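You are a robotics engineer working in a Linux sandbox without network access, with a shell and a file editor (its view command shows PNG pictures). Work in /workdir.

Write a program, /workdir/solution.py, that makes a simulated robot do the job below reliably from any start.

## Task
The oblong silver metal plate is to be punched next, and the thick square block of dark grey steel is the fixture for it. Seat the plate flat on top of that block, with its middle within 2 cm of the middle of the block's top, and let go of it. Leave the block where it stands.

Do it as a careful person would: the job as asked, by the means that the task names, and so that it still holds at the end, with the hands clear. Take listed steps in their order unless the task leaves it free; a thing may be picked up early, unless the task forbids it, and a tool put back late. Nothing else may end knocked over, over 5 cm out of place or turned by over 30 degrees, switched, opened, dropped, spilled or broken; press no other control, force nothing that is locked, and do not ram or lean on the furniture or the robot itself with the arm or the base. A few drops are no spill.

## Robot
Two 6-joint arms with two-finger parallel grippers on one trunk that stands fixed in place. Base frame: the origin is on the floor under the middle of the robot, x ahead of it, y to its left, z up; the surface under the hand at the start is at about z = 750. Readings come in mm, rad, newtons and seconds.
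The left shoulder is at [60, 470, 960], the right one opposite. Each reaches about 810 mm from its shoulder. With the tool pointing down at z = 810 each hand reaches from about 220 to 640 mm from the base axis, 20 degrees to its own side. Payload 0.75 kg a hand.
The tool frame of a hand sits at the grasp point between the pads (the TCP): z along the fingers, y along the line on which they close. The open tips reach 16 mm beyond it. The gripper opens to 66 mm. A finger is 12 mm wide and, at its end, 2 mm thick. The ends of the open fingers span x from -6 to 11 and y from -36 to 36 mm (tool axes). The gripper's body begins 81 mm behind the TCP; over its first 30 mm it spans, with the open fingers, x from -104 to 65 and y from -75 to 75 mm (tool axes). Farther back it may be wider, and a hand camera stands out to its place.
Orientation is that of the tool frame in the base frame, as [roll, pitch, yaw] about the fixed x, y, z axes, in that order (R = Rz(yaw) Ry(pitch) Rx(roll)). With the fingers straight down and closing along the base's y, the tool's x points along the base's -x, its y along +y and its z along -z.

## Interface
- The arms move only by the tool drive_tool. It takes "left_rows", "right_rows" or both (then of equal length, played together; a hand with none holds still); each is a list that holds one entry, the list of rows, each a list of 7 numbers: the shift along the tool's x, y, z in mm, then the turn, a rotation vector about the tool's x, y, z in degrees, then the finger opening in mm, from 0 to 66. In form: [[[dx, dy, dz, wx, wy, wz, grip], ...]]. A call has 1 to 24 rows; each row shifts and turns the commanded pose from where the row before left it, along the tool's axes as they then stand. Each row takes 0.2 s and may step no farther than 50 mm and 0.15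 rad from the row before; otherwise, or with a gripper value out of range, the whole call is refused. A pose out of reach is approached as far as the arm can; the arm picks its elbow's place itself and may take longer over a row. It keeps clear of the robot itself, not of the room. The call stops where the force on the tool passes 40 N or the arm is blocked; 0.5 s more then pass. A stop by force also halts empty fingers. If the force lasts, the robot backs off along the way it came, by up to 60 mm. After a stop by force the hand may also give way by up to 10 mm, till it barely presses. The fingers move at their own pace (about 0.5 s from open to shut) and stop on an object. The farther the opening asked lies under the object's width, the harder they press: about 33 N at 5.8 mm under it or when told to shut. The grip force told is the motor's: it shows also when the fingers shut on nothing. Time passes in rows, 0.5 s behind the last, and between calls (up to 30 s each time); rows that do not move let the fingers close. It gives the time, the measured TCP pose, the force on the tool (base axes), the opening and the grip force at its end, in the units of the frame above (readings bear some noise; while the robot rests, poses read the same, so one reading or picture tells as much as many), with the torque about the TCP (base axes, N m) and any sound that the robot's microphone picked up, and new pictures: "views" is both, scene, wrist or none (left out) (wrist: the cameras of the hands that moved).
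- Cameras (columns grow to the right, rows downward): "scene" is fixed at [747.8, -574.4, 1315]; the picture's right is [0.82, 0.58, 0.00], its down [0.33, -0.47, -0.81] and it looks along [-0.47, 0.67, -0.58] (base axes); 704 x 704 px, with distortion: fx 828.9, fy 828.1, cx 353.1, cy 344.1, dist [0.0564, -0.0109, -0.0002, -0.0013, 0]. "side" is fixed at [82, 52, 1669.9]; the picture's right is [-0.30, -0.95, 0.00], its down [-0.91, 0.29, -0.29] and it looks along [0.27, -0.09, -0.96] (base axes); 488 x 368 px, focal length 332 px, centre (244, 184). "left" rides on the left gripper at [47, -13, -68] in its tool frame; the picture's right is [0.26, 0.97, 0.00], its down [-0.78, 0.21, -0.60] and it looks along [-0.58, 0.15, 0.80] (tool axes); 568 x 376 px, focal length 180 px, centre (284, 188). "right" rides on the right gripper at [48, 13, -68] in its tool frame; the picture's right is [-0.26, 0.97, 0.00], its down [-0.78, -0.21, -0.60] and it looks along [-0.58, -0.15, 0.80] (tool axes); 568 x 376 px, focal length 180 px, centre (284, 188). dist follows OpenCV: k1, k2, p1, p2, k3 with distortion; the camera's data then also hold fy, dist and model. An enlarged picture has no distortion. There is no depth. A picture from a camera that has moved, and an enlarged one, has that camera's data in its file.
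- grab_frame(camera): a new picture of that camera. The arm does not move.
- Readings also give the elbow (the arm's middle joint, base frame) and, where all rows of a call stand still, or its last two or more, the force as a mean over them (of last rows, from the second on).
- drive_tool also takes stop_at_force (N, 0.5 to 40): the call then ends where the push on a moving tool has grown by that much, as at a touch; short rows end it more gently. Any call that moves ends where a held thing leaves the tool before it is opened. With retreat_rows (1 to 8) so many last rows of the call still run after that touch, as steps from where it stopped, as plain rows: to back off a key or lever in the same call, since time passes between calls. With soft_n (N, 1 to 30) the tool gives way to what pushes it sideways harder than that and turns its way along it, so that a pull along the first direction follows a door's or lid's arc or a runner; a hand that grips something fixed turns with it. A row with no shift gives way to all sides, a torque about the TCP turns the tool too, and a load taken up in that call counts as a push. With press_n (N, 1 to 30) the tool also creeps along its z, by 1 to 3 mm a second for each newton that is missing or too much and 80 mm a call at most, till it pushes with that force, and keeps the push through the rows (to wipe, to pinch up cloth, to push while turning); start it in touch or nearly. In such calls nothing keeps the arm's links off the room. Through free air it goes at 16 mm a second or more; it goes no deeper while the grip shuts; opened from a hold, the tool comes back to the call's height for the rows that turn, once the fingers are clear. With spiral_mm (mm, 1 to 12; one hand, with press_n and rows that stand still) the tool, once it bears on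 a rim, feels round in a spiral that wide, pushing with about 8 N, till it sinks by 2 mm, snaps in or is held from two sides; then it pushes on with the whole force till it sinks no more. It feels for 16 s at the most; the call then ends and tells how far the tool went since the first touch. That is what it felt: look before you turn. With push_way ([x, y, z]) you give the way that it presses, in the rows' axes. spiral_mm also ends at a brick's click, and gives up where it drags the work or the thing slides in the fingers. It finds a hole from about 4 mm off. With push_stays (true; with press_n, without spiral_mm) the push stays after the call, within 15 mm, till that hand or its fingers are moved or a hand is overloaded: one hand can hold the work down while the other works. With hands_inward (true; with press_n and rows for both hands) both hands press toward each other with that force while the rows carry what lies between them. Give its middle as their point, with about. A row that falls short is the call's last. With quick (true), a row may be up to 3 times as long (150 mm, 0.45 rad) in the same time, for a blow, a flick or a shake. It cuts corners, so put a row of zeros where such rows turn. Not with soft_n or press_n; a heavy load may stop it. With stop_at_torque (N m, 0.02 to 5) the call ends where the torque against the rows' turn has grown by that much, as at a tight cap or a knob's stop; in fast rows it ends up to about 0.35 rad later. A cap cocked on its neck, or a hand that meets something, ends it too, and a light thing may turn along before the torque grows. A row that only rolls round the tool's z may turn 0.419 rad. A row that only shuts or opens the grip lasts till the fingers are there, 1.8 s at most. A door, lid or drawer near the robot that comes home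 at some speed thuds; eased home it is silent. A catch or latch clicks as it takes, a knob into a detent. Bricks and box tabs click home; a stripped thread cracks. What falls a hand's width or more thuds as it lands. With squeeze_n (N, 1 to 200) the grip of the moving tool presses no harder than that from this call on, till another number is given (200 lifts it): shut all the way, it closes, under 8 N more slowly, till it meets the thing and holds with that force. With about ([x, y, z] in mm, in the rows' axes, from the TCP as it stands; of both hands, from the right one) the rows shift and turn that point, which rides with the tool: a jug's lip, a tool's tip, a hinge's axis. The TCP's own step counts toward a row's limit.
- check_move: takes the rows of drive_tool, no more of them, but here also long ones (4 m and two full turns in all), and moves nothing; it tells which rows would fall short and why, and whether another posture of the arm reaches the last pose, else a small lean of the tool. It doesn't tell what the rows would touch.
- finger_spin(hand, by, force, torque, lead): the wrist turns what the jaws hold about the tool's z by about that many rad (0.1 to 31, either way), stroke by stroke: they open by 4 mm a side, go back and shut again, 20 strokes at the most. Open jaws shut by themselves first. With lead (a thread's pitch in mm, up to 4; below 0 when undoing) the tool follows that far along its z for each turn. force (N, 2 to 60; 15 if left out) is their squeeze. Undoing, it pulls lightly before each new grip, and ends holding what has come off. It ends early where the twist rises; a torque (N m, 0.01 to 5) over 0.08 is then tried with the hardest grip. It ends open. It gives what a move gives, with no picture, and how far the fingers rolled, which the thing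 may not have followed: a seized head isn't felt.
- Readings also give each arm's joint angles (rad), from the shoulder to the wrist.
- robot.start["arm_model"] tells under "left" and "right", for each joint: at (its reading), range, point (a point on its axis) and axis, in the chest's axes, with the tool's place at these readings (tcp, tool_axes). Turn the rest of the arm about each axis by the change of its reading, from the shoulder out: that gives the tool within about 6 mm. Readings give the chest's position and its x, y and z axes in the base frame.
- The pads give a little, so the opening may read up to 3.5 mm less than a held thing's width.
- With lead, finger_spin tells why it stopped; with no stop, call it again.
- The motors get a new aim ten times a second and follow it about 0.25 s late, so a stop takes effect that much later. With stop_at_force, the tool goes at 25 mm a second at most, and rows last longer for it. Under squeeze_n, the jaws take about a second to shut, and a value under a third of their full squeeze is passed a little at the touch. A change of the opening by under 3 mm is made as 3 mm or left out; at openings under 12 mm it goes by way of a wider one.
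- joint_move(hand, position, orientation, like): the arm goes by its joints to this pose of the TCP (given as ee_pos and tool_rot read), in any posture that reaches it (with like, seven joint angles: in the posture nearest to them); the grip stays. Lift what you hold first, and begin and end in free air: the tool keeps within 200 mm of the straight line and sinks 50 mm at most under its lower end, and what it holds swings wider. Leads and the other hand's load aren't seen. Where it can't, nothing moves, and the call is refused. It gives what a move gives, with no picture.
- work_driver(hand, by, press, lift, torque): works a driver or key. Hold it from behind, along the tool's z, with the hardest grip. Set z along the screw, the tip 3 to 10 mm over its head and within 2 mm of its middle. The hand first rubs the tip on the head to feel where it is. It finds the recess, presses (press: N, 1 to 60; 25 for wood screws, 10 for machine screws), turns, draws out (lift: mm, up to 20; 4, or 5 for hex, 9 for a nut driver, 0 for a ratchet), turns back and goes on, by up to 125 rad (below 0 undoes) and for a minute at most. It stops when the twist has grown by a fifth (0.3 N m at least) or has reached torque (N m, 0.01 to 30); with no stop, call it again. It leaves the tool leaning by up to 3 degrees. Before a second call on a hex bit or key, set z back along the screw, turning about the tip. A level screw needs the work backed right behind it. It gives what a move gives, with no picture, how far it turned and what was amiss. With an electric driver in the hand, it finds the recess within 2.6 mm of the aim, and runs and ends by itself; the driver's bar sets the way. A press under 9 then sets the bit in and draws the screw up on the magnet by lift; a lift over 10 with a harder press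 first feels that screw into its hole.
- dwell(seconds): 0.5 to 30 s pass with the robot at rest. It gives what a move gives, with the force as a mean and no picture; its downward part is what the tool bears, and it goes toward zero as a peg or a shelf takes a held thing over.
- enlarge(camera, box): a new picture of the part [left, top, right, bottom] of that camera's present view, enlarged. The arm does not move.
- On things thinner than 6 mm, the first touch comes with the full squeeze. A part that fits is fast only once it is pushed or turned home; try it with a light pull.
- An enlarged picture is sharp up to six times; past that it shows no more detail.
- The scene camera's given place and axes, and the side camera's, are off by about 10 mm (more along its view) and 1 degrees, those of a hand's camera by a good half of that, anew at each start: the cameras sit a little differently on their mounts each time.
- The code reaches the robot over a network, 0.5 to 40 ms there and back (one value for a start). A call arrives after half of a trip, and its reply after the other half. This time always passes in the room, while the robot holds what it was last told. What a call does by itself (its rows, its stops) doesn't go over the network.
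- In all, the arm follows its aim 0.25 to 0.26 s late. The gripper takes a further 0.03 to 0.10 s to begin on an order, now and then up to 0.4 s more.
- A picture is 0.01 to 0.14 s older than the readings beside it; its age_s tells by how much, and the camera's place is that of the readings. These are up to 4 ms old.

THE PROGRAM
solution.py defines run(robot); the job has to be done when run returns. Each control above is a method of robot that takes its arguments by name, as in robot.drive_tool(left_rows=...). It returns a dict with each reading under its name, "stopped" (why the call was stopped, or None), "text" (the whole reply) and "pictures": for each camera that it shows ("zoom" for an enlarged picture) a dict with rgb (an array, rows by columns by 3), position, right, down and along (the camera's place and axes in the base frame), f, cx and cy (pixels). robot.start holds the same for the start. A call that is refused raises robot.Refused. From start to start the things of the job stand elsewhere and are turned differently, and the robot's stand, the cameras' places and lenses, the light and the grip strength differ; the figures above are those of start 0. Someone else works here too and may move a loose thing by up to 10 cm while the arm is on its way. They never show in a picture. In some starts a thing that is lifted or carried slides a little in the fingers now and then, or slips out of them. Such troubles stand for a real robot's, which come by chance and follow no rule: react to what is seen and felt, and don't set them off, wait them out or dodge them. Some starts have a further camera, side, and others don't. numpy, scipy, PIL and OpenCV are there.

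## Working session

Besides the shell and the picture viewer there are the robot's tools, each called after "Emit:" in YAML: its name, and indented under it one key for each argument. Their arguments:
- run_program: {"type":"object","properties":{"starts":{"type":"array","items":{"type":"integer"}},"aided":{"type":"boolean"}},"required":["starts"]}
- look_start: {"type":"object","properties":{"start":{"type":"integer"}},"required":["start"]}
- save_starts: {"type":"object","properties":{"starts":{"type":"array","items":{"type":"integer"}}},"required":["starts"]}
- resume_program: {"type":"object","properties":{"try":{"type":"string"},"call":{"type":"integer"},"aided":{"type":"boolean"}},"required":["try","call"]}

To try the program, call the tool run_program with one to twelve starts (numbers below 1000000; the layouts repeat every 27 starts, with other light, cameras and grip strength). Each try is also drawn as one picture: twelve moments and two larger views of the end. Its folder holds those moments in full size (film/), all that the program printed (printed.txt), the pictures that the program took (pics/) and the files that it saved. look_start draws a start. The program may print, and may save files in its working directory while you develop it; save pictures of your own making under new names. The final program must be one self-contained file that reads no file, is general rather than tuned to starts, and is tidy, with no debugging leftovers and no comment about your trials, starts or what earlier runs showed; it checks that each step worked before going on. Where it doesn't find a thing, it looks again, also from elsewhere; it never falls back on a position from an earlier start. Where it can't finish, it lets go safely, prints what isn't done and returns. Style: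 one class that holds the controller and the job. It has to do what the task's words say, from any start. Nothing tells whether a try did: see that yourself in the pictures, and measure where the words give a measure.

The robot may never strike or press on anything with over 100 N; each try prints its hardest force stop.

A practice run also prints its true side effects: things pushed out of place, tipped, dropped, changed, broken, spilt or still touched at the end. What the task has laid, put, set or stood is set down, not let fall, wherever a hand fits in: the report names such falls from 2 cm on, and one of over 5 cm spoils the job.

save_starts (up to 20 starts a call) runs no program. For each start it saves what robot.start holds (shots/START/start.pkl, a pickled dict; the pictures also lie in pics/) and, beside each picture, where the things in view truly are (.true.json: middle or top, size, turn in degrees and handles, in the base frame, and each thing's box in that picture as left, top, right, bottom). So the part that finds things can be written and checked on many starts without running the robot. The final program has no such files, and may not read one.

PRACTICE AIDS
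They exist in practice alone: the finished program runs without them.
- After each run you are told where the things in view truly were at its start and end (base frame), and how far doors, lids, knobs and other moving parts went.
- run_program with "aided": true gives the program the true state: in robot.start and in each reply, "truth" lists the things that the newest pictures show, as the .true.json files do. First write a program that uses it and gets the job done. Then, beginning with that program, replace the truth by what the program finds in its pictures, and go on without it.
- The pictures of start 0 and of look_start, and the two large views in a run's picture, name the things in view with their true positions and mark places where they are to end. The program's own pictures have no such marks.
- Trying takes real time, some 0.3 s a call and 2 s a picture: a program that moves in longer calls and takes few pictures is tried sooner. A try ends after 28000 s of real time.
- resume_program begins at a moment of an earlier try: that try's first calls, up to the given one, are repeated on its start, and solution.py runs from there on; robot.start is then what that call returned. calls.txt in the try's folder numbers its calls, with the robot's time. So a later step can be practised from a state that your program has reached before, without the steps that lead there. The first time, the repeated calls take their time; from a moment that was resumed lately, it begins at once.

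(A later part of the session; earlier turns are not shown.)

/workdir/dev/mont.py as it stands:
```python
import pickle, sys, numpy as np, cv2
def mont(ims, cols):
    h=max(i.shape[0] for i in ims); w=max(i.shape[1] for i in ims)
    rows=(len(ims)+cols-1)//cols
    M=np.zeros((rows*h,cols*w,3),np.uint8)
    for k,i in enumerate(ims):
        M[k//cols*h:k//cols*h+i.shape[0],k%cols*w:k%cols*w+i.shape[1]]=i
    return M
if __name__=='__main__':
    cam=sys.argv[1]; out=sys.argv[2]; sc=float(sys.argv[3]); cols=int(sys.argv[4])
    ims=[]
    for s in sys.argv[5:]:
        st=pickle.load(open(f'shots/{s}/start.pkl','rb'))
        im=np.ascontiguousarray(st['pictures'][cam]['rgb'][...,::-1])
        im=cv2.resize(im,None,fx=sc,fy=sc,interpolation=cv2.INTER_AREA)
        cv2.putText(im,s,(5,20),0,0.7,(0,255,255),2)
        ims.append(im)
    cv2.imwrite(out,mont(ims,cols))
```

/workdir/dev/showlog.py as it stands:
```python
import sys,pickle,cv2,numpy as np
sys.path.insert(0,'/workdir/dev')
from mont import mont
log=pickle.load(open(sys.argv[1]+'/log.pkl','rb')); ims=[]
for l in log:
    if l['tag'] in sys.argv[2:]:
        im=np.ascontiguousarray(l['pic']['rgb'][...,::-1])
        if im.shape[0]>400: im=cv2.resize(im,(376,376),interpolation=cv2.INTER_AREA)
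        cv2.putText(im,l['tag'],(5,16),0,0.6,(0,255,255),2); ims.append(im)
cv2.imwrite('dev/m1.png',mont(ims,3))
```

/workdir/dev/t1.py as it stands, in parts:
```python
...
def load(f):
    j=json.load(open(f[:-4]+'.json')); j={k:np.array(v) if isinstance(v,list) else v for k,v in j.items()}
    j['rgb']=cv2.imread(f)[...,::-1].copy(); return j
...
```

```bash
cd /workdir && cat runs/009_start7/printed.txt | head -120
```

```text
shift [ 6.  -1.4  2. ] 0.41135143096603305
  mv [-1 -1  1  0 -1 -1] dq [-681. -431.  421.    0.   -3. -679.] e [  7. -15.   0. -13.   1.  12.] miss [-0.6  0.5  2.2] [-0.7 -0.8 -0.2] F [14.4, -1.0, 4.6]
  mv [-1  1  1  1 -1 -1] dq [ -191.   231.   128.   393.  -941. -1397.] e [-4. 11. 10.  6. -9. -9.] miss [0.1 1.4 3.4] [ 0.2 -0.2 -0.1] F [4.2, 4.4, 5.3]
p110 1.0 [579.76 -45.9  745.87] [144.41   2.05   1.23]
  mv [ 1  1 -1 -1 -1  1] dq [  43.  212. -176. -101.  -40.   96.] e [ 1. 10. -6. -1. -3.  0.] miss [0.3 0.2 1.4] [ 0.1 -0.2 -0.1] F [-18.9, -14.4, 4.0]
p0 1.0 [579.11 -43.63 747.24] [144.52   2.13   1.04]
  mv [ 1  1 -1 -1  1  1] dq [  15.  144. -191.  -35.   43.   48.] e [ 2.  8. -4.  3. -4. -7.] miss [-0.7 -0.7 -0.4] [-0.2  0.3 -0.2] F [-22.0, -17.7, 5.5]
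p10 1.0 [579.06 -43.52 748.2 ] [144.35   2.24   1.01]
   cr 0 [ 1.01 -0.38 -8.53] [ 0.2  -0.41  0.26] lag [ 2.  8. -4.  3. -4. -7.] [-22.0, -17.7, 5.5]
   cr 1 [-1.55 -0.43 -9.06] [-0.31  0.25 -0.27] lag [ 2. 11. -3. -9. -2.  8.] [-5.1, -3.1, 5.6]
   cr 2 [-0.88 -0.94 -5.94] [-0.16 -0.03 -0.31] lag [  1.  10.   0. -13.  -5.  12.] [-15.9, -11.6, 4.5]
   cr 3 [-0.42  0.03 -2.85] [-0.11  0.04  0.16] lag [ 1.  9.  1. -8. -3.  5.] [-5.8, -4.5, 5.6]
   cr 4 [-0.75  0.45 -2.25] [-0.17  0.15  0.19] lag [ 1. 10.  2. -7. -3.  2.] [-1.1, -1.0, 4.6]
   cr 5 [ 1.53 -0.34  0.  ] [ 0.41 -0.32 -0.13] lag [  1.   8.   2.  -4. -10.   2.] [-14.8, -11.1, 5.5]
   cr 6 [-1.11  0.32  0.  ] [-0.06  0.41 -0.19] lag [ 1.  8.  3. -9. -3. 11.] [2.8, 2.3, 4.4]
   cr 0 [-1.22  0.09 -5.56] [-0.06  0.41 -0.19] lag [ 1.  8.  3. -9. -3. 11.] [2.8, 2.3, 4.4]
   cr 1 [-1.24  0.24 -5.45] [-0.17  0.26  0.2 ] lag [ 1. 13.  2. -5. -2.  3.] [6.9, 4.7, 3.8]
   cr 2 [-0.37  0.32 -2.15] [-0.03  0.16  0.26] lag [ 0. 13.  2. -0. -1. -5.] [-9.3, -8.1, 6.6]
   cr 3 [-0.57  0.2  -2.15] [-0.07  0.19 -0.26] lag [ 2. 14.  2. -9. -2.  8.] [1.2, 1.1, 6.4]
   cr 4 [-0.61  0.2  -2.05] [-0.17  0.26 -0.15] lag [  2.  16.   3. -12.  -3.  13.] [-1.7, -2.0, 8.9]
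grip 0 39.3 32.8
shut 1.0 [578.51 -43.18 747.97] [144.38   2.13   1.04]
TRUE plate [583.0, -48.0, 753.0] 143.0 0 [751.0, 755.0] block [339.0, 137.0, 760.0] -49.0
tip in plate [-0.91  3.47 -3.65]
lift [ 7.91  6.26 42.61]
  mv [ 1  1 -1 -1  1  1] dq [ 572.   -8. -119. -589.  341. 1141.] e [-2. 10. -6. 13. -7. -2.] miss [-0.3 -1.4  0.9] [-0.6 -0.6  0. ] F [-9.9, -28.7, 1.1]
c8 1.0 0.92 B [339.07 140.31 765.75] [131.54   2.53  -2.57] rel [-5.81 12.44 46.79] [ 0.81 -1.77  8.5 ]
TRUE plate [333.0, 124.0, 815.0] 132.0 8 [809.0, 820.0] block [339.0, 137.0, 760.0] -49.0
far edge [-5.31 13.42 39.76]
  mv [ 1  1 -1 -1 -1  1] dq [ 19.  72. -26. -98. -46.  94.] e [  2.   3.   2.   2. -18.   5.] miss [ 1.3 -1.4 -0.8] [-0.6 -0.2 -0.1] F [-8.2, -26.0, 4.4]
c5 1.0 0.9 B [337.62 141.17 766.2 ] [131.7    2.6   -2.59] rel [-3.91  7.1  16.84] [-0.27  0.53  6.32]
TRUE plate [336.0, 129.0, 784.0] 131.0 5 [780.0, 789.0] block [339.0, 137.0, 760.0] -49.0
far edge [-4.06  7.82 10.56]
   cr 0 [ 3.2   3.68 -7.61] [0.59 0.11 0.31] lag [  2.   3.   2.   2. -18.   5.] [-8.2, -26.0, 4.4]
   cr 1 [-0.46  0.37 -8.57] [-0.68  0.5  -0.01] lag [  2.   7.   1.   7. -10.   2.] [-2.1, -7.5, 5.4]
   cr 2 [ 0.18  0.89 -5.98] [-0.45  0.4   0.05] lag [  1.   6.  -1.  11. -10.  -2.] [-5.5, -14.8, 4.4]
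   cr 3 [-0.17 -0.29 -3.02] [-0.64  0.39 -0.04] lag [ 1.  4. -1. 13. -6. -4.] [-2.2, -6.1, 2.8]
   cr 4 [-0.11 -0.83 -2.57] [-0.63  0.24 -0.22] lag [ 0.  6. -2. 13. -6. -3.] [-5.5, -15.3, 4.5]
   cr 5 [ 0.64 -0.35  0.  ] [-0.45  0.17 -0.27] lag [-0.  3. -2. 13. -6. -1.] [-7.8, -22.7, 3.7]
c3 1.0 0.85 B [337.36 141.53 765.01] [131.74   2.52  -1.31] rel [-0.23  5.04  8.87] [ 0.22 -0.2   4.36]
TRUE plate [336.0, 134.0, 776.0] 131.0 5 [772.0, 779.0] block [339.0, 137.0, 760.0] -49.0
far edge [-0.13  5.55  3.3 ]
   cr 0 [ 2.69 -0.18 -6.24] [-1.23  1.08 -0.29] lag [-0.  3. -2. 13. -6. -1.] [-7.8, -22.7, 3.7]
   cr 1 [ 2.82 -0.4  -3.38] [-1.22  0.93 -0.24] lag [-3.  5. -7. 16. -8. -2.] [-8.4, -24.2, 3.8]
   cr 2 [ 1.31 -0.98 -3.09] [-1.84  0.76 -0.26] lag [ -3.  10. -11.  14.  -3.  -2.] [-8.1, -21.7, 4.6]
   cr 3 [ 0.59 -0.6  -2.59] [-1.99  0.63 -0.1 ] lag [ -4.  13. -14.  14.  -2.  -5.] [-10.0, -25.7, 6.0]
   cr 4 [-0.95 -0.98 -2.76] [-2.17  0.69 -0.22] lag [ -3.  14. -12.  15.   1.  -4.] [-9.9, -27.0, 5.6]
   cr 5 [-1.7  -0.66 -2.64] [-1.91  0.55 -0.1 ] lag [-2. 11. -1. 10. -4.  0.] [-10.2, -27.9, 6.2]
   cr 6 [-1.77 -0.55 -2.64] [-1.91  0.55  0.02] lag [-2. 13. -2. 12.  2. -4.] [-0.5, 1.3, 6.3]
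c-2 1.0 0.81 B [337.09 141.27 765.07] [131.56   2.55  -1.34] rel [0.57 0.38 4.89] [ 0.12 -1.07  4.28]
TRUE plate [339.0, 137.0, 772.0] 131.0 5 [768.0, 776.0] block [339.0, 137.0, 760.0] -49.0
far edge [ 0.71  0.89 -0.65]
   cr 0 [ 2.94 -0.81 -2.24] [-1.93  0.58 -0.2 ] lag [-2. 13. -2. 12.  2. -4.] [-0.5, 1.3, 6.3]
   cr 1 [ 2.88 -0.89 -2.24] [-1.93  0.58 -0.2 ] lag [-4. 19. -9. 11. -1. -4.] [-5.8, -11.4, 7.3]
   cr 2 [ 1.66 -1.51 -2.19] [-2.01  0.66 -0.32] lag [-5. 20. -4.  8. -7.  1.] [-12.8, -31.2, 10.5]
   cr 3 [ 0.98 -1.68 -2.24] [-2.16  0.68 -0.38] lag [-7. 22. -6.  7. -6.  3.] [-7.8, -16.7, 9.5]
   cr 4 [ 0.27 -1.91 -2.44] [-2.16  0.68 -0.49] lag [-8. 25. -7.  6. -3.  4.] [-12.6, -29.3, 11.7]
   cr 5 [-1.3  -1.52 -2.4 ] [-1.94  0.73 -0.03] lag [ -8.  19.  11.   5. -15.   6.] [-12.9, -30.3, 11.7]
   cr 6 [-1.3  -1.59 -2.3 ] [-1.94  0.73 -0.2 ] lag [-9. 21.  7.  8. -7.  1.] [-0.8, 8.4, 11.5]
low 1.0 0.83 B [340.06 144.29 765.23] [131.31   2.7   -1.35] rel [0.71 0.34 4.84] [ 0.24 -1.08  4.16]
TRUE plate [341.0, 141.0, 772.0] 131.0 4 [768.0, 776.0] block [342.0, 140.0, 760.0] -49.0
grip 50 50.0 0.1
open 1.0 0.8 B [340.55 143.65 765.18] [132.01   2.43  -1.33] rel [0.86 0.51 3.76] [ 0.13 -0.05  3.29]
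TRUE plate [342.0, 140.0, 771.0] 131.0 3 [767.0, 774.0] block [342.0, 139.0, 760.0] -49.0
lift [ 5.48 -1.61  9.99]
  mv [ 1 -1  1 -1 -1  1] dq [  41. -164.  247. -137.  -94.  135.] e [  5. -37.   8.   2.  -6.   3.] miss [ 2.2 -1.7 -5.5] [-0.5 -0.1 -0.1] F [9.0, 26.7, -6.5]
after0 1.0 0.81 B [341.08 145.34 765.97] [132.37   2.72  -1.75] rel [0.77 0.55 3.99] [ 0.06 -0.5   3.63]
TRUE plate [342.0, 140.0, 771.0] 131.0 3 [767.0, 774.0] block [342.0, 139.0, 760.0] -49.0
grip 0 0.0 24.4
way [-0.14 -0.99]
  mv [-1  1 -1  1  1 -1] dq [ -18.  132. -183.   39.   28.  -60.] e [ -0.   9. -12.  10.   4.  -2.] miss [ 1.2 -1.9 -1. ] [-0.4 -0.3  0.1] F [-8.9, -29.0, 4.1]
   cr 0 [ 0.6   1.94 -6.95] [ 0.39  0.28 -0.14] lag [ -0.   9. -12.  10.   4.  -2.] [-8.9, -29.0, 4.1]
   cr 1 [-0.84  1.11 -5.95] [ 0.14  0.21 -0.14] lag [ 0.  6. -2.  9. -4.  4.] [-1.4, -1.2, 4.3]
   cr 2 [-1.63  0.23 -6.44] [-0.35  0.14 -0.06] lag [ 1.  9. -1. 11.  0.  0.] [0.6, 1.2, 4.3]
   cr 3 [-0.27  0.03 -4.02] [-0.14 -0.22 -0.01] lag [ 2.  8. -0.  5. -0.  5.] [-5.2, -16.0, 3.8]
   cr 4 [ 0.45  0.47 -1.62] [ 0.18 -0.3   0.02] lag [ 2.  8.  0. -0. -5. 11.] [-0.8, -4.7, 5.4]
   cr 5 [-0.5   1.58 -0.94] [0.04 0.11 0.27] lag [ 3.  8.  1.  8. -7.  3.] [-1.1, -6.8, 5.3]
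   cr 6 [-0.24  1.57  0.  ] [0.22 0.12 0.26] lag [ 3.  6.  1. 13. -9. -1.] [-4.3, -15.9, 5.0]
   cr 7 [-0.23  1.43  0.  ] [0.22 0.12 0.26] lag [  3.   5.   2.  16. -11.  -3.] [-2.8, -10.6, 4.5]
   cr 0 [-0.08  1.19 -4.53] [0.22 0.12 0.26] lag [  3.   5.   2.  16. -11.  -3.] [-2.8, -10.6, 4.5]
   cr 1 [-0.48 -1.68 -4.31] [-0.49 -0.31  0.03] lag [ 3.  8.  2.  6. -5. -2.] [0.6, 5.0, 4.2]
   cr 2 [-0.85 -1.95 -3.92] [-0.58 -0.08 -0.19] lag [ 3. 11. -0.  8.  2. -3.] [1.0, -0.2, 4.2]
   cr 3 [-0.66 -1.47 -3.03] [-0.35  0.14 -0.23] lag [ 2. 12.  1. 10.  1. -2.] [-3.1, -12.8, 5.2]
   cr 4 [-0.67 -1.44 -3.04] [-0.28  0.2  -0.27] lag [ 0. 14.  2. 13.  2. -2.] [-1.5, -5.1, 7.1]
press0 0.97 0.77 B [339.66 144.68 765.6 ] [132.52   2.52  -1.75] rel [0.39 0.53 3.69] [-0.15 -0.26  3.66]
TRUE plate [342.0, 139.0, 771.0] 131.0 3 [767.0, 774.0] block [342.0, 139.0, 760.0] -49.0
   cr 0 [ 2.53 -1.1  -0.38] [0. 0. 0.] lag [ 0. 14.  2. 13.  2. -2.] [-1.5, -5.1, 7.1]
   cr 1 [ 2.33 -1.06 -0.39] [ 0.02  0.18 -0.12] lag [-2. 16.  0. 13. -3.  1.] [-8.7, -23.8, 8.4]
   cr 2 [ 1.05 -1.33 -0.38] [-0.22  0.03 -0.05] lag [-4. 14.  5. 11. -7. -0.] [-7.9, -17.6, 8.6]
   cr 3 [ 0.45 -1.37 -0.28] [-0.36  0.05  0.05] lag [-4. 14.  4. 10. -5. -1.] [-4.7, -7.8, 7.9]
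   cr 4 [ 0.46 -1.41 -0.18] [-0.43 -0.01  0.04] lag [-5. 15.  4.  8. -4. -3.] [-8.8, -22.7, 9.1]
   cr 5 [ 0.44 -1.24 -0.18] [-0.36  0.05 -0.18] lag [-6. 15.  3.  7. -2. -1.] [-5.6, -10.9, 7.6]
   cr 6 [ 0.35 -1.13 -0.08] [-0.26  0.15 -0.3 ] lag [-7. 15.  3.  7. -1.  2.] [-8.1, -21.3, 9.2]
   cr 7 [ 0.1  -1.07 -0.09] [-0.34  0.23 -0.3 ] lag [-7. 15.  2.  8.  2.  3.] [-3.8, -2.7, 7.8]
   cr 8 [-0.34 -0.4  -0.19] [-0.16  0.17 -0.  ] lag [-8. 13.  8.  8. -4.  3.] [-4.9, -10.4, 7.0]
drag0 1.0 0.78 B [339.77 144.62 765.64] [132.58   2.38  -1.58] rel [0.24 0.26 3.72] [-0.3  -0.09  3.51]
TRUE plate [342.0, 140.0, 771.0] 131.0 3 [767.0, 774.0] block [342.0, 139.0, 760.0] -49.0
lift [ 3.61  0.38 11.6 ]
grip 60 60.0 0.1
  mv [ 1 -1  1 -1  1  1] dq [  31. -146.  193.  -25.   -7.   54.] e [  2. -34.  -1.  13.   6.  -5.] miss [ 1.  -2.3 -5.4] [-0.6 -0.4  0.1] F [8.8, 27.1, -6.7]
after1 1.0 0.79 B [341.76 145.14 765.77] [132.59   2.36  -1.93] rel [0.52 0.79 4.33] [-0.12 -0.16  3.81]
TRUE plate [342.0, 139.0, 771.0] 131.0 3 [767.0, 774.0] block [342.0, 139.0, 760.0] -49.0
grip 0 0.0 25.8
way [-0.04 -1.  ]
  mv [-1  1 -1  1  1 -1] dq [ -27.  128. -173.   40.    2.  -59.] e [-3.  6. -6. 15. -3. -6.] miss [ 0.3 -1.4 -1.4] [-0.5 -0.4  0.1] F [-8.4, -28.7, 4.5]
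   cr 0 [ 1.08  1.19 -6.2 ] [ 0.46  0.4  -0.13] lag [-3.  6. -6. 15. -3. -6.] [-8.4, -28.7, 4.5]
   cr 1 [ 1.01  1.05 -4.59] [ 0.58  0.27 -0.02] lag [-4.  6. -5. 15. -9. -1.] [-8.5, -23.2, 5.8]
   cr 2 [-1.48 -1.02 -5.29] [-0.52  0.26 -0.25] lag [-3.  9. -4. 16. -0. -4.] [-0.5, -0.7, 3.7]
   cr 3 [-0.87 -0.06 -2.16] [-0.48 -0.24  0.08] lag [-1.  7. -4. 10.  3. -4.] [-8.5, -21.2, 4.6]
   cr 4 [ 0.1   0.86 -0.06] [ 0.12 -0.23  0.14] lag [-0.  5. -1.  5. -4.  2.] [-8.5, -26.7, 4.2]
   cr 0 [ 0.27  0.65 -5.05] [ 0.12 -0.23  0.14] lag [-0.  5. -1.  5. -4.  2.] [-8.5, -26.7, 4.2]
   cr 1 [ 0.58  0.92 -3.15] [ 0.17 -0.35 -0.01] lag [ 0.  6.  0.  0. -9.  6.] [-6.2, -23.1, 4.7]
   cr 2 [-1.52  0.66 -3.87] [-0.44  0.11  0.23] lag [ 1.  8.  0. 10. -5. -4.] [-2.8, -5.3, 5.5]
   cr 3 [-2.69  0.2  -4.08] [-0.77  0.27  0.3 ] lag [  2.  10.   1.  17.   2. -13.] [2.5, 7.7, 5.2]
   cr 4 [-1.89  0.2  -2.78] [-0.38  0.24 -0.29] lag [ 3. 10.  2. 16.  4. -5.] [-3.4, -10.0, 5.6]
press1 1.0 0.8 B [339.54 144.83 765.3 ] [132.61   2.43  -1.61] rel [0.16 0.3  3.69] [-0.2  -0.18  3.57]
TRUE plate [342.0, 139.0, 771.0] 131.0 3 [767.0, 774.0] block [342.0, 139.0, 760.0] -49.0
   cr 0 [ 2.8  -0.64 -0.4 ] [0. 0. 0.] lag [ 3. 10.  2. 16.  4. -5.] [-3.4, -10.0, 5.6]
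   cr 1 [ 2.83 -0.62 -0.39] [ 0.14 -0.02 -0.1 ] lag [ 1. 12.  1. 11. -3.  2.] [-5.9, -20.8, 6.8]
   cr 2 [ 1.66 -1.2   0.  ] [-0.19  0.14 -0.15] lag [-0. 12.  2. 10. -4.  3.] [-1.6, -4.4, 7.0]
```

```bash
cd /workdir && cat runs/009_start7/printed.txt | tail -n +121 | grep -v ' cr ' | head -40; grep -n -B12 'press2' runs/009_start7/printed.txt; python dev/showlog.py runs/009_start7 c-2 low open after0 press0 after2 press2 drag2 c3
```

```text
drag1 1.0 0.84 B [339.58 144.62 765.4 ] [132.48   2.56  -1.7 ] rel [0.17 0.39 2.46] [-0.11 -0.25  0.26]
TRUE plate [342.0, 139.0, 770.0] 131.0 0 [767.0, 772.0] block [342.0, 139.0, 760.0] -49.0
lift [ 4.74  1.72 12.72]
grip 60 60.0 0.0
  mv [ 1 -1  1 -1  1  1] dq [  39. -143.  184.  -22.   11.   53.] e [  5. -35.   2.  11.   4.  -2.] miss [ 2.9 -2.8 -5.4] [-0.6 -0.4 -0.1] F [8.4, 28.0, -7.2]
after2 1.0 0.81 B [341.58 145.14 765.87] [132.48   2.28  -2.01] rel [0.53 0.91 3.13] [-0.01 -0.09  0.46]
TRUE plate [342.0, 139.0, 770.0] 131.0 0 [767.0, 772.0] block [342.0, 139.0, 760.0] -49.0
grip 0 0.0 25.9
way [-0.19 -0.98]
  mv [-1  1 -1  1  1 -1] dq [ -27.  123. -165.   49.   -2.  -62.] e [-3.  9. -9. 13. -3. -5.] miss [ 0.4 -1.7 -0.1] [-0.5 -0.4  0. ] F [-9.1, -27.8, 2.8]
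press2 1.0 0.84 B [339.34 144.87 765.52] [132.57   2.53  -1.72] rel [0.12 0.44 2.48] [-0.18 -0.28  0.28]
TRUE plate [342.0, 139.0, 770.0] 131.0 0 [767.0, 772.0] block [342.0, 139.0, 760.0] -49.0
drag2 1.0 0.86 B [339.52 144.91 765.57] [132.33   2.08  -1.22] rel [0.14 0.49 2.31] [ 0.09  0.17 -0.19]
TRUE plate [342.0, 140.0, 770.0] 131.0 0 [767.0, 772.0] block [342.0, 139.0, 760.0] -49.0
lift [ 3.71  0.26 11.35]
grip 60 60.0 0.1
lift [ 4.9  13.36 91.48]
Traceback (most recent call last):
  File "solution.py", line 575, in run
    try: job(s)
         ~~~^^^
  File "solution.py", line 646, in job
    s.swing(h,frame(tool_axes(0,0),(390,-470*sg,1000)))
    ~~~~~~~^^^^^^^^^^^^^^^^^^^^^^^^^^^^^^^^^^^^^^^^^^^^
  File "solution.py", line 481, in swing
    return self.follow(hand, [q])
           ~~~~~~~~~~~^^^^^^^^^^^
  File "solution.py", line 461, in follow
    if not self.send(hand, aims + [aims[-1]]):
           ~~~~~~~~~^^^^^^^^^^^^^^^^^^^^^^^^^
  File "solution.py", line 441, in send
    self.now = self.robot.drive_tool(**{hand + "_rows": [rows[i:i + 24]]}, **options)
               ~~~~~~~~~~~~~~~~~~~~~^^^^^^^^^^^^^^^^^^^^^^^^^^^^^^^^^^^^^^^^^^^^^^^^^
135-way [-0.19 -0.98]
136-  mv [-1  1 -1  1  1 -1] dq [ -27.  123. -165.   49.   -2.  -62.] e [-3.  9. -9. 13. -3. -5.] miss [ 0.4 -1.7 -0.1] [-0.5 -0.4  0. ] F [-9.1, -27.8, 2.8]
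137-   cr 0 [ 1.33  1.47 -8.8 ] [ 0.46  0.37 -0.08] lag [-3.  9. -9. 13. -3. -5.] [-9.1, -27.8, 2.8]
138-   cr 1 [ 0.55  2.07 -5.9 ] [ 0.47  0.3  -0.  ] lag [ -2.   7.  -6.  13. -10.   0.] [-9.6, -26.8, 5.6]
139-   cr 2 [-1.12 -0.18 -5.89] [-0.27  0.24 -0.29] lag [-1.  9. -6. 14. -2.  2.] [-6.5, -16.2, 5.5]
140-   cr 3 [ 0.29 -0.17 -2.76] [-0.15 -0.36  0.15] lag [-1.  7. -4.  6. -5.  2.] [-9.2, -29.2, 3.9]
141-   cr 4 [ 0.56 -0.05  0.  ] [ 0.03 -0.42  0.16] lag [-1.  4.  0.  1. -9.  5.] [-9.0, -27.6, 5.5]
142-   cr 0 [ 0.73 -0.25 -4.95] [ 0.03 -0.42  0.16] lag [-1.  4.  0.  1. -9.  5.] [-9.0, -27.6, 5.5]
143-   cr 1 [-1.67 -0.58 -6.57] [-0.68  0.02  0.16] lag [-1.  8.  1.  9. -4. -6.] [0.9, 6.0, 4.2]
144-   cr 2 [-1.57 -0.31 -4.47] [-0.5   0.03  0.15] lag [-0.  7.  1. 11. -2. -9.] [-3.1, -8.3, 4.3]
145-   cr 3 [-1.61  0.57 -3.88] [-0.44  0.09  0.22] lag [  1.   9.   1.  15.  -0. -14.] [0.2, -0.9, 4.0]
146-   cr 4 [-0.91  1.29 -2.69] [ 0.12  0.28 -0.16] lag [ 2.  9.  2. 16. -4. -6.] [-1.5, -5.0, 5.7]
147:press2 1.0 0.84 B [339.34 144.87 765.52] [132.57   2.53  -1.72] rel [0.12 0.44 2.48] [-0.18 -0.28  0.28]
```

View /workdir/dev/m1.png

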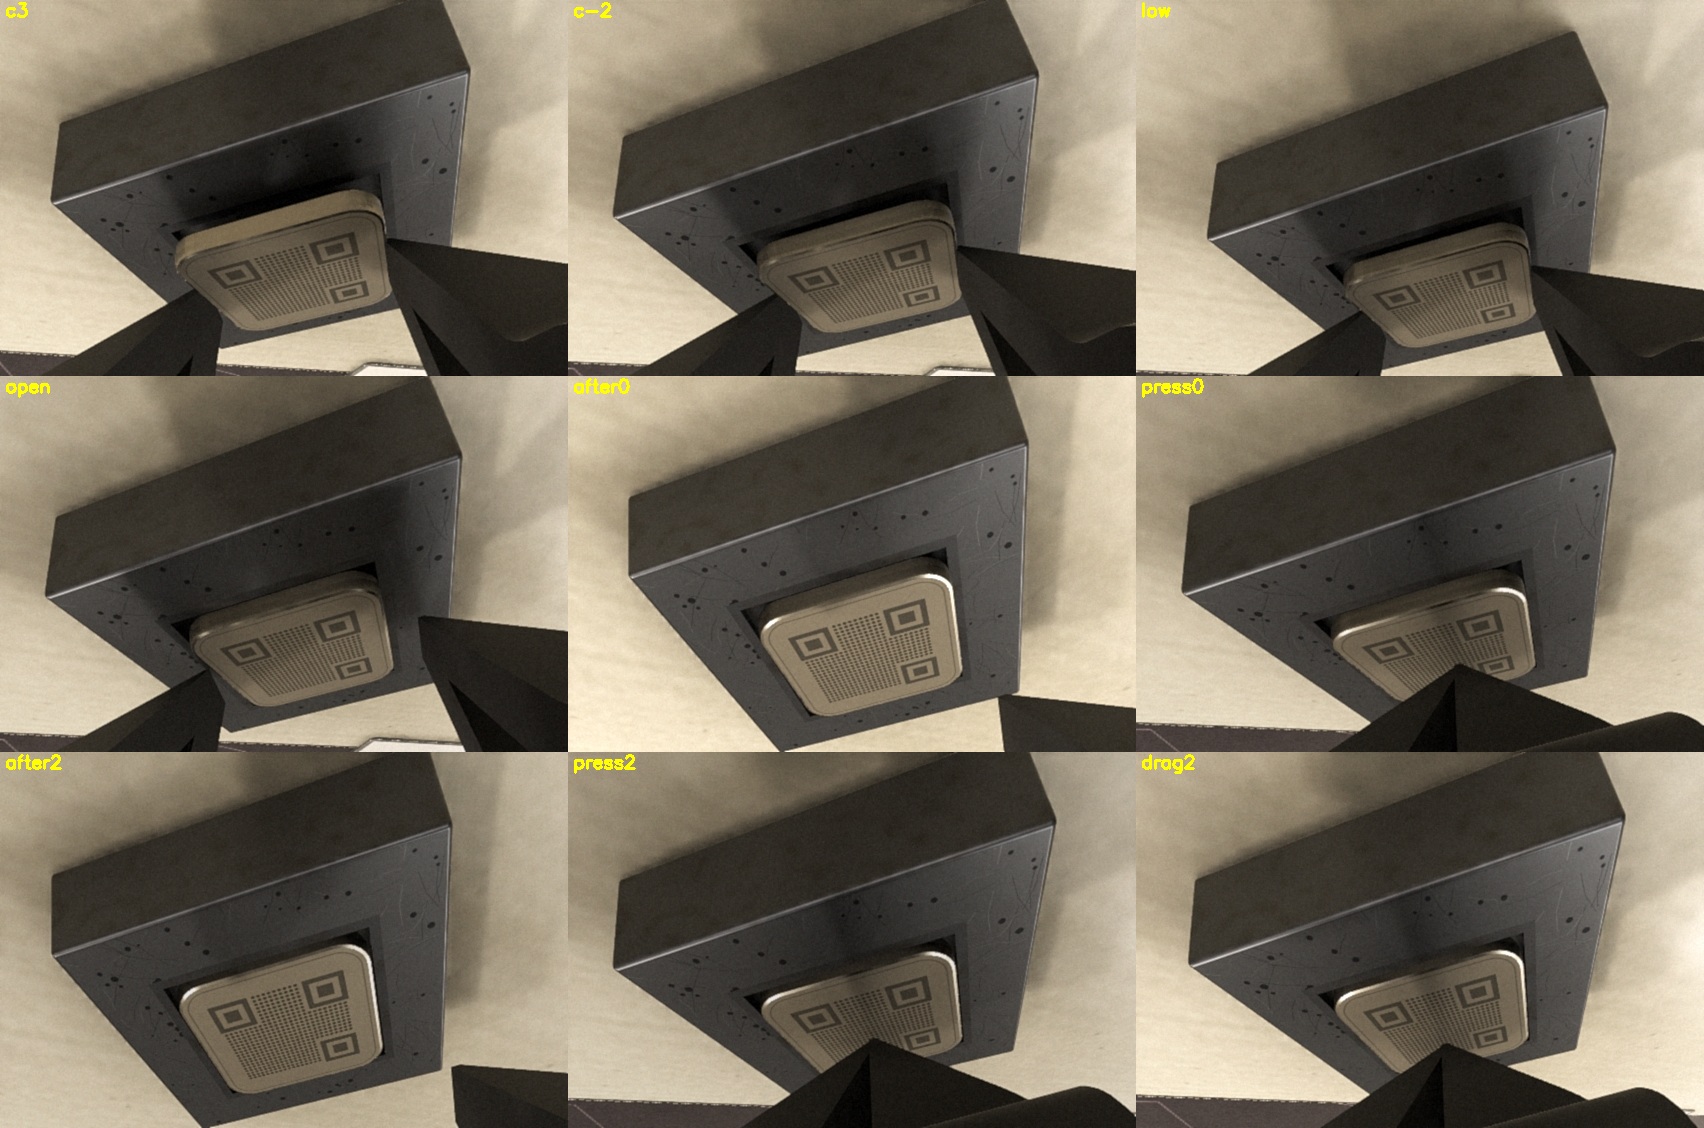

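```bash
cd /workdir && python - <<'E'
import json,glob,numpy as np
seen={}
for s in range(40):
    for f in glob.glob(f'shots/{s}/pics/*.true.json'):
        for t in json.load(open(f))['things']:
            if 'size' in t and 'centre' in t: seen.setdefault(t['name'],{})[s]=t
for n,d in seen.items():
    s=min(d); t=d[s]
    if 'plate' in n or t.get('foot_top_z',[0,0])[1]>775: print(n,len(d),s,t['centre'],t['size'],t['yaw'],t.get('foot_top_z'), d.get(17,{}).get('centre'))
for s in range(27):
    P=seen['oblong blank backup plate'][s]; B=seen['steel punching block'][s]
    f=lambda t,y:round(float(np.hypot(t['centre'][0]-60,t['centre'][1]-y)))
    print(s,P['centre'][:2],B['centre'][:2],B['yaw']%90,'R',f(P,-470),f(B,-470),'L',f(P,470),f(B,470))
E
python dev/mont.py side dev/m1.png 1.6 2 17 0
```

```text
oblong blank backup plate 40 0 [583.0, -148.0, 753.0] [40.0, 42.0, 4.0] 143.0 [751.0, 755.0] [482.0, 343.0, 753.0]
grey node computer 21 0 [637.0, 243.0, 772.0] [146.0, 100.0, 40.0] 178.0 [751.0, 792.0] [244.0, 657.0, 772.0]
cased miner 22 0 [640.0, -12.0, 772.0] [105.0, 64.0, 42.0] -165.0 [751.0, 793.0] [426.0, 479.0, 772.0]
black computer lid 10 0 [717.0, 131.0, 774.0] [94.0, 64.0, 9.0] -180.0 [769.0, 778.0] [380.0, 635.0, 774.0]
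chip card reader 10 1 [500.0, -616.0, 771.0] [76.0, 68.0, 40.0] 180.0 [751.0, 791.0] None
rubber stamp 8 3 [460.0, -680.0, 790.0] [62.0, 32.0, 78.0] -90.0 [751.0, 829.0] None
spray bottle 8 3 [210.0, -825.0, 885.0] [111.0, 58.0, 270.0] -90.0 [750.0, 1020.0] None
bare miner board 2 17 [459.0, 582.0, 769.0] [97.0, 57.0, 36.0] -122.0 [751.0, 787.0] [459.0, 582.0, 769.0]
paper cup 1 30 [750.0, -650.0, 807.0] [90.0, 88.0, 112.0] -90.0 [751.0, 863.0] None
0 [583.0, -148.0] [259.0, 98.0] 32.0 R 614 602 L 810 422
1 [583.0, -148.0] [272.0, -141.0] 39.0 R 614 391 L 810 647
2 [583.0, -48.0] [321.0, 43.0] 57.0 R 672 576 L 736 500
3 [583.0, -98.0] [314.0, 145.0] 21.0 R 642 665 L 772 412
4 [583.0, -98.0] [268.0, 124.0] 4.0 R 642 629 L 772 404
5 [633.0, -148.0] [309.0, 83.0] 70.0 R 657 606 L 843 460
6 [583.0, -98.0] [290.0, 101.0] 84.0 R 642 616 L 772 435
7 [583.0, -48.0] [339.0, 137.0] 41.0 R 672 668 L 736 434
8 [583.0, -48.0] [244.0, 152.0] 63.0 R 672 649 L 736 367
9 [583.0, -148.0] [352.0, 33.0] 10.0 R 614 582 L 810 526
10 [633.0, -148.0] [357.0, -11.0] 73.0 R 657 547 L 843 565
11 [583.0, -148.0] [267.0, 12.0] 34.0 R 614 525 L 810 503
12 [583.0, -198.0] [294.0, 79.0] 60.0 R 590 597 L 848 456
13 [583.0, -98.0] [344.0, 147.0] 44.0 R 642 679 L 772 430
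14 [633.0, -148.0] [273.0, -3.0] 47.0 R 657 513 L 843 519
15 [583.0, -98.0] [242.0, 86.0] 37.0 R 642 585 L 772 425
16 [583.0, -148.0] [312.0, 35.0] 1.0 R 614 564 L 810 503
17 [482.0, 343.0] [252.0, 151.0] 34.0 R 916 650 L 441 372
18 [583.0, -98.0] [351.0, 120.0] 83.0 R 642 658 L 772 455
19 [583.0, -98.0] [305.0, 111.0] 62.0 R 642 631 L 772 435
20 [583.0, -98.0] [367.0, 87.0] 37.0 R 642 636 L 772 491
21 [633.0, -148.0] [384.0, 79.0] 24.0 R 657 637 L 843 508
22 [633.0, -148.0] [359.0, -27.0] 86.0 R 657 534 L 843 580
23 [633.0, -148.0] [316.0, -6.0] 84.0 R 657 530 L 843 540
24 [583.0, -148.0] [356.0, -33.0] 41.0 R 614 528 L 810 584
25 [583.0, -148.0] [399.0, 68.0] 87.0 R 614 636 L 810 526
26 [633.0, -148.0] [309.0, 119.0] 70.0 R 657 639 L 843 430
```

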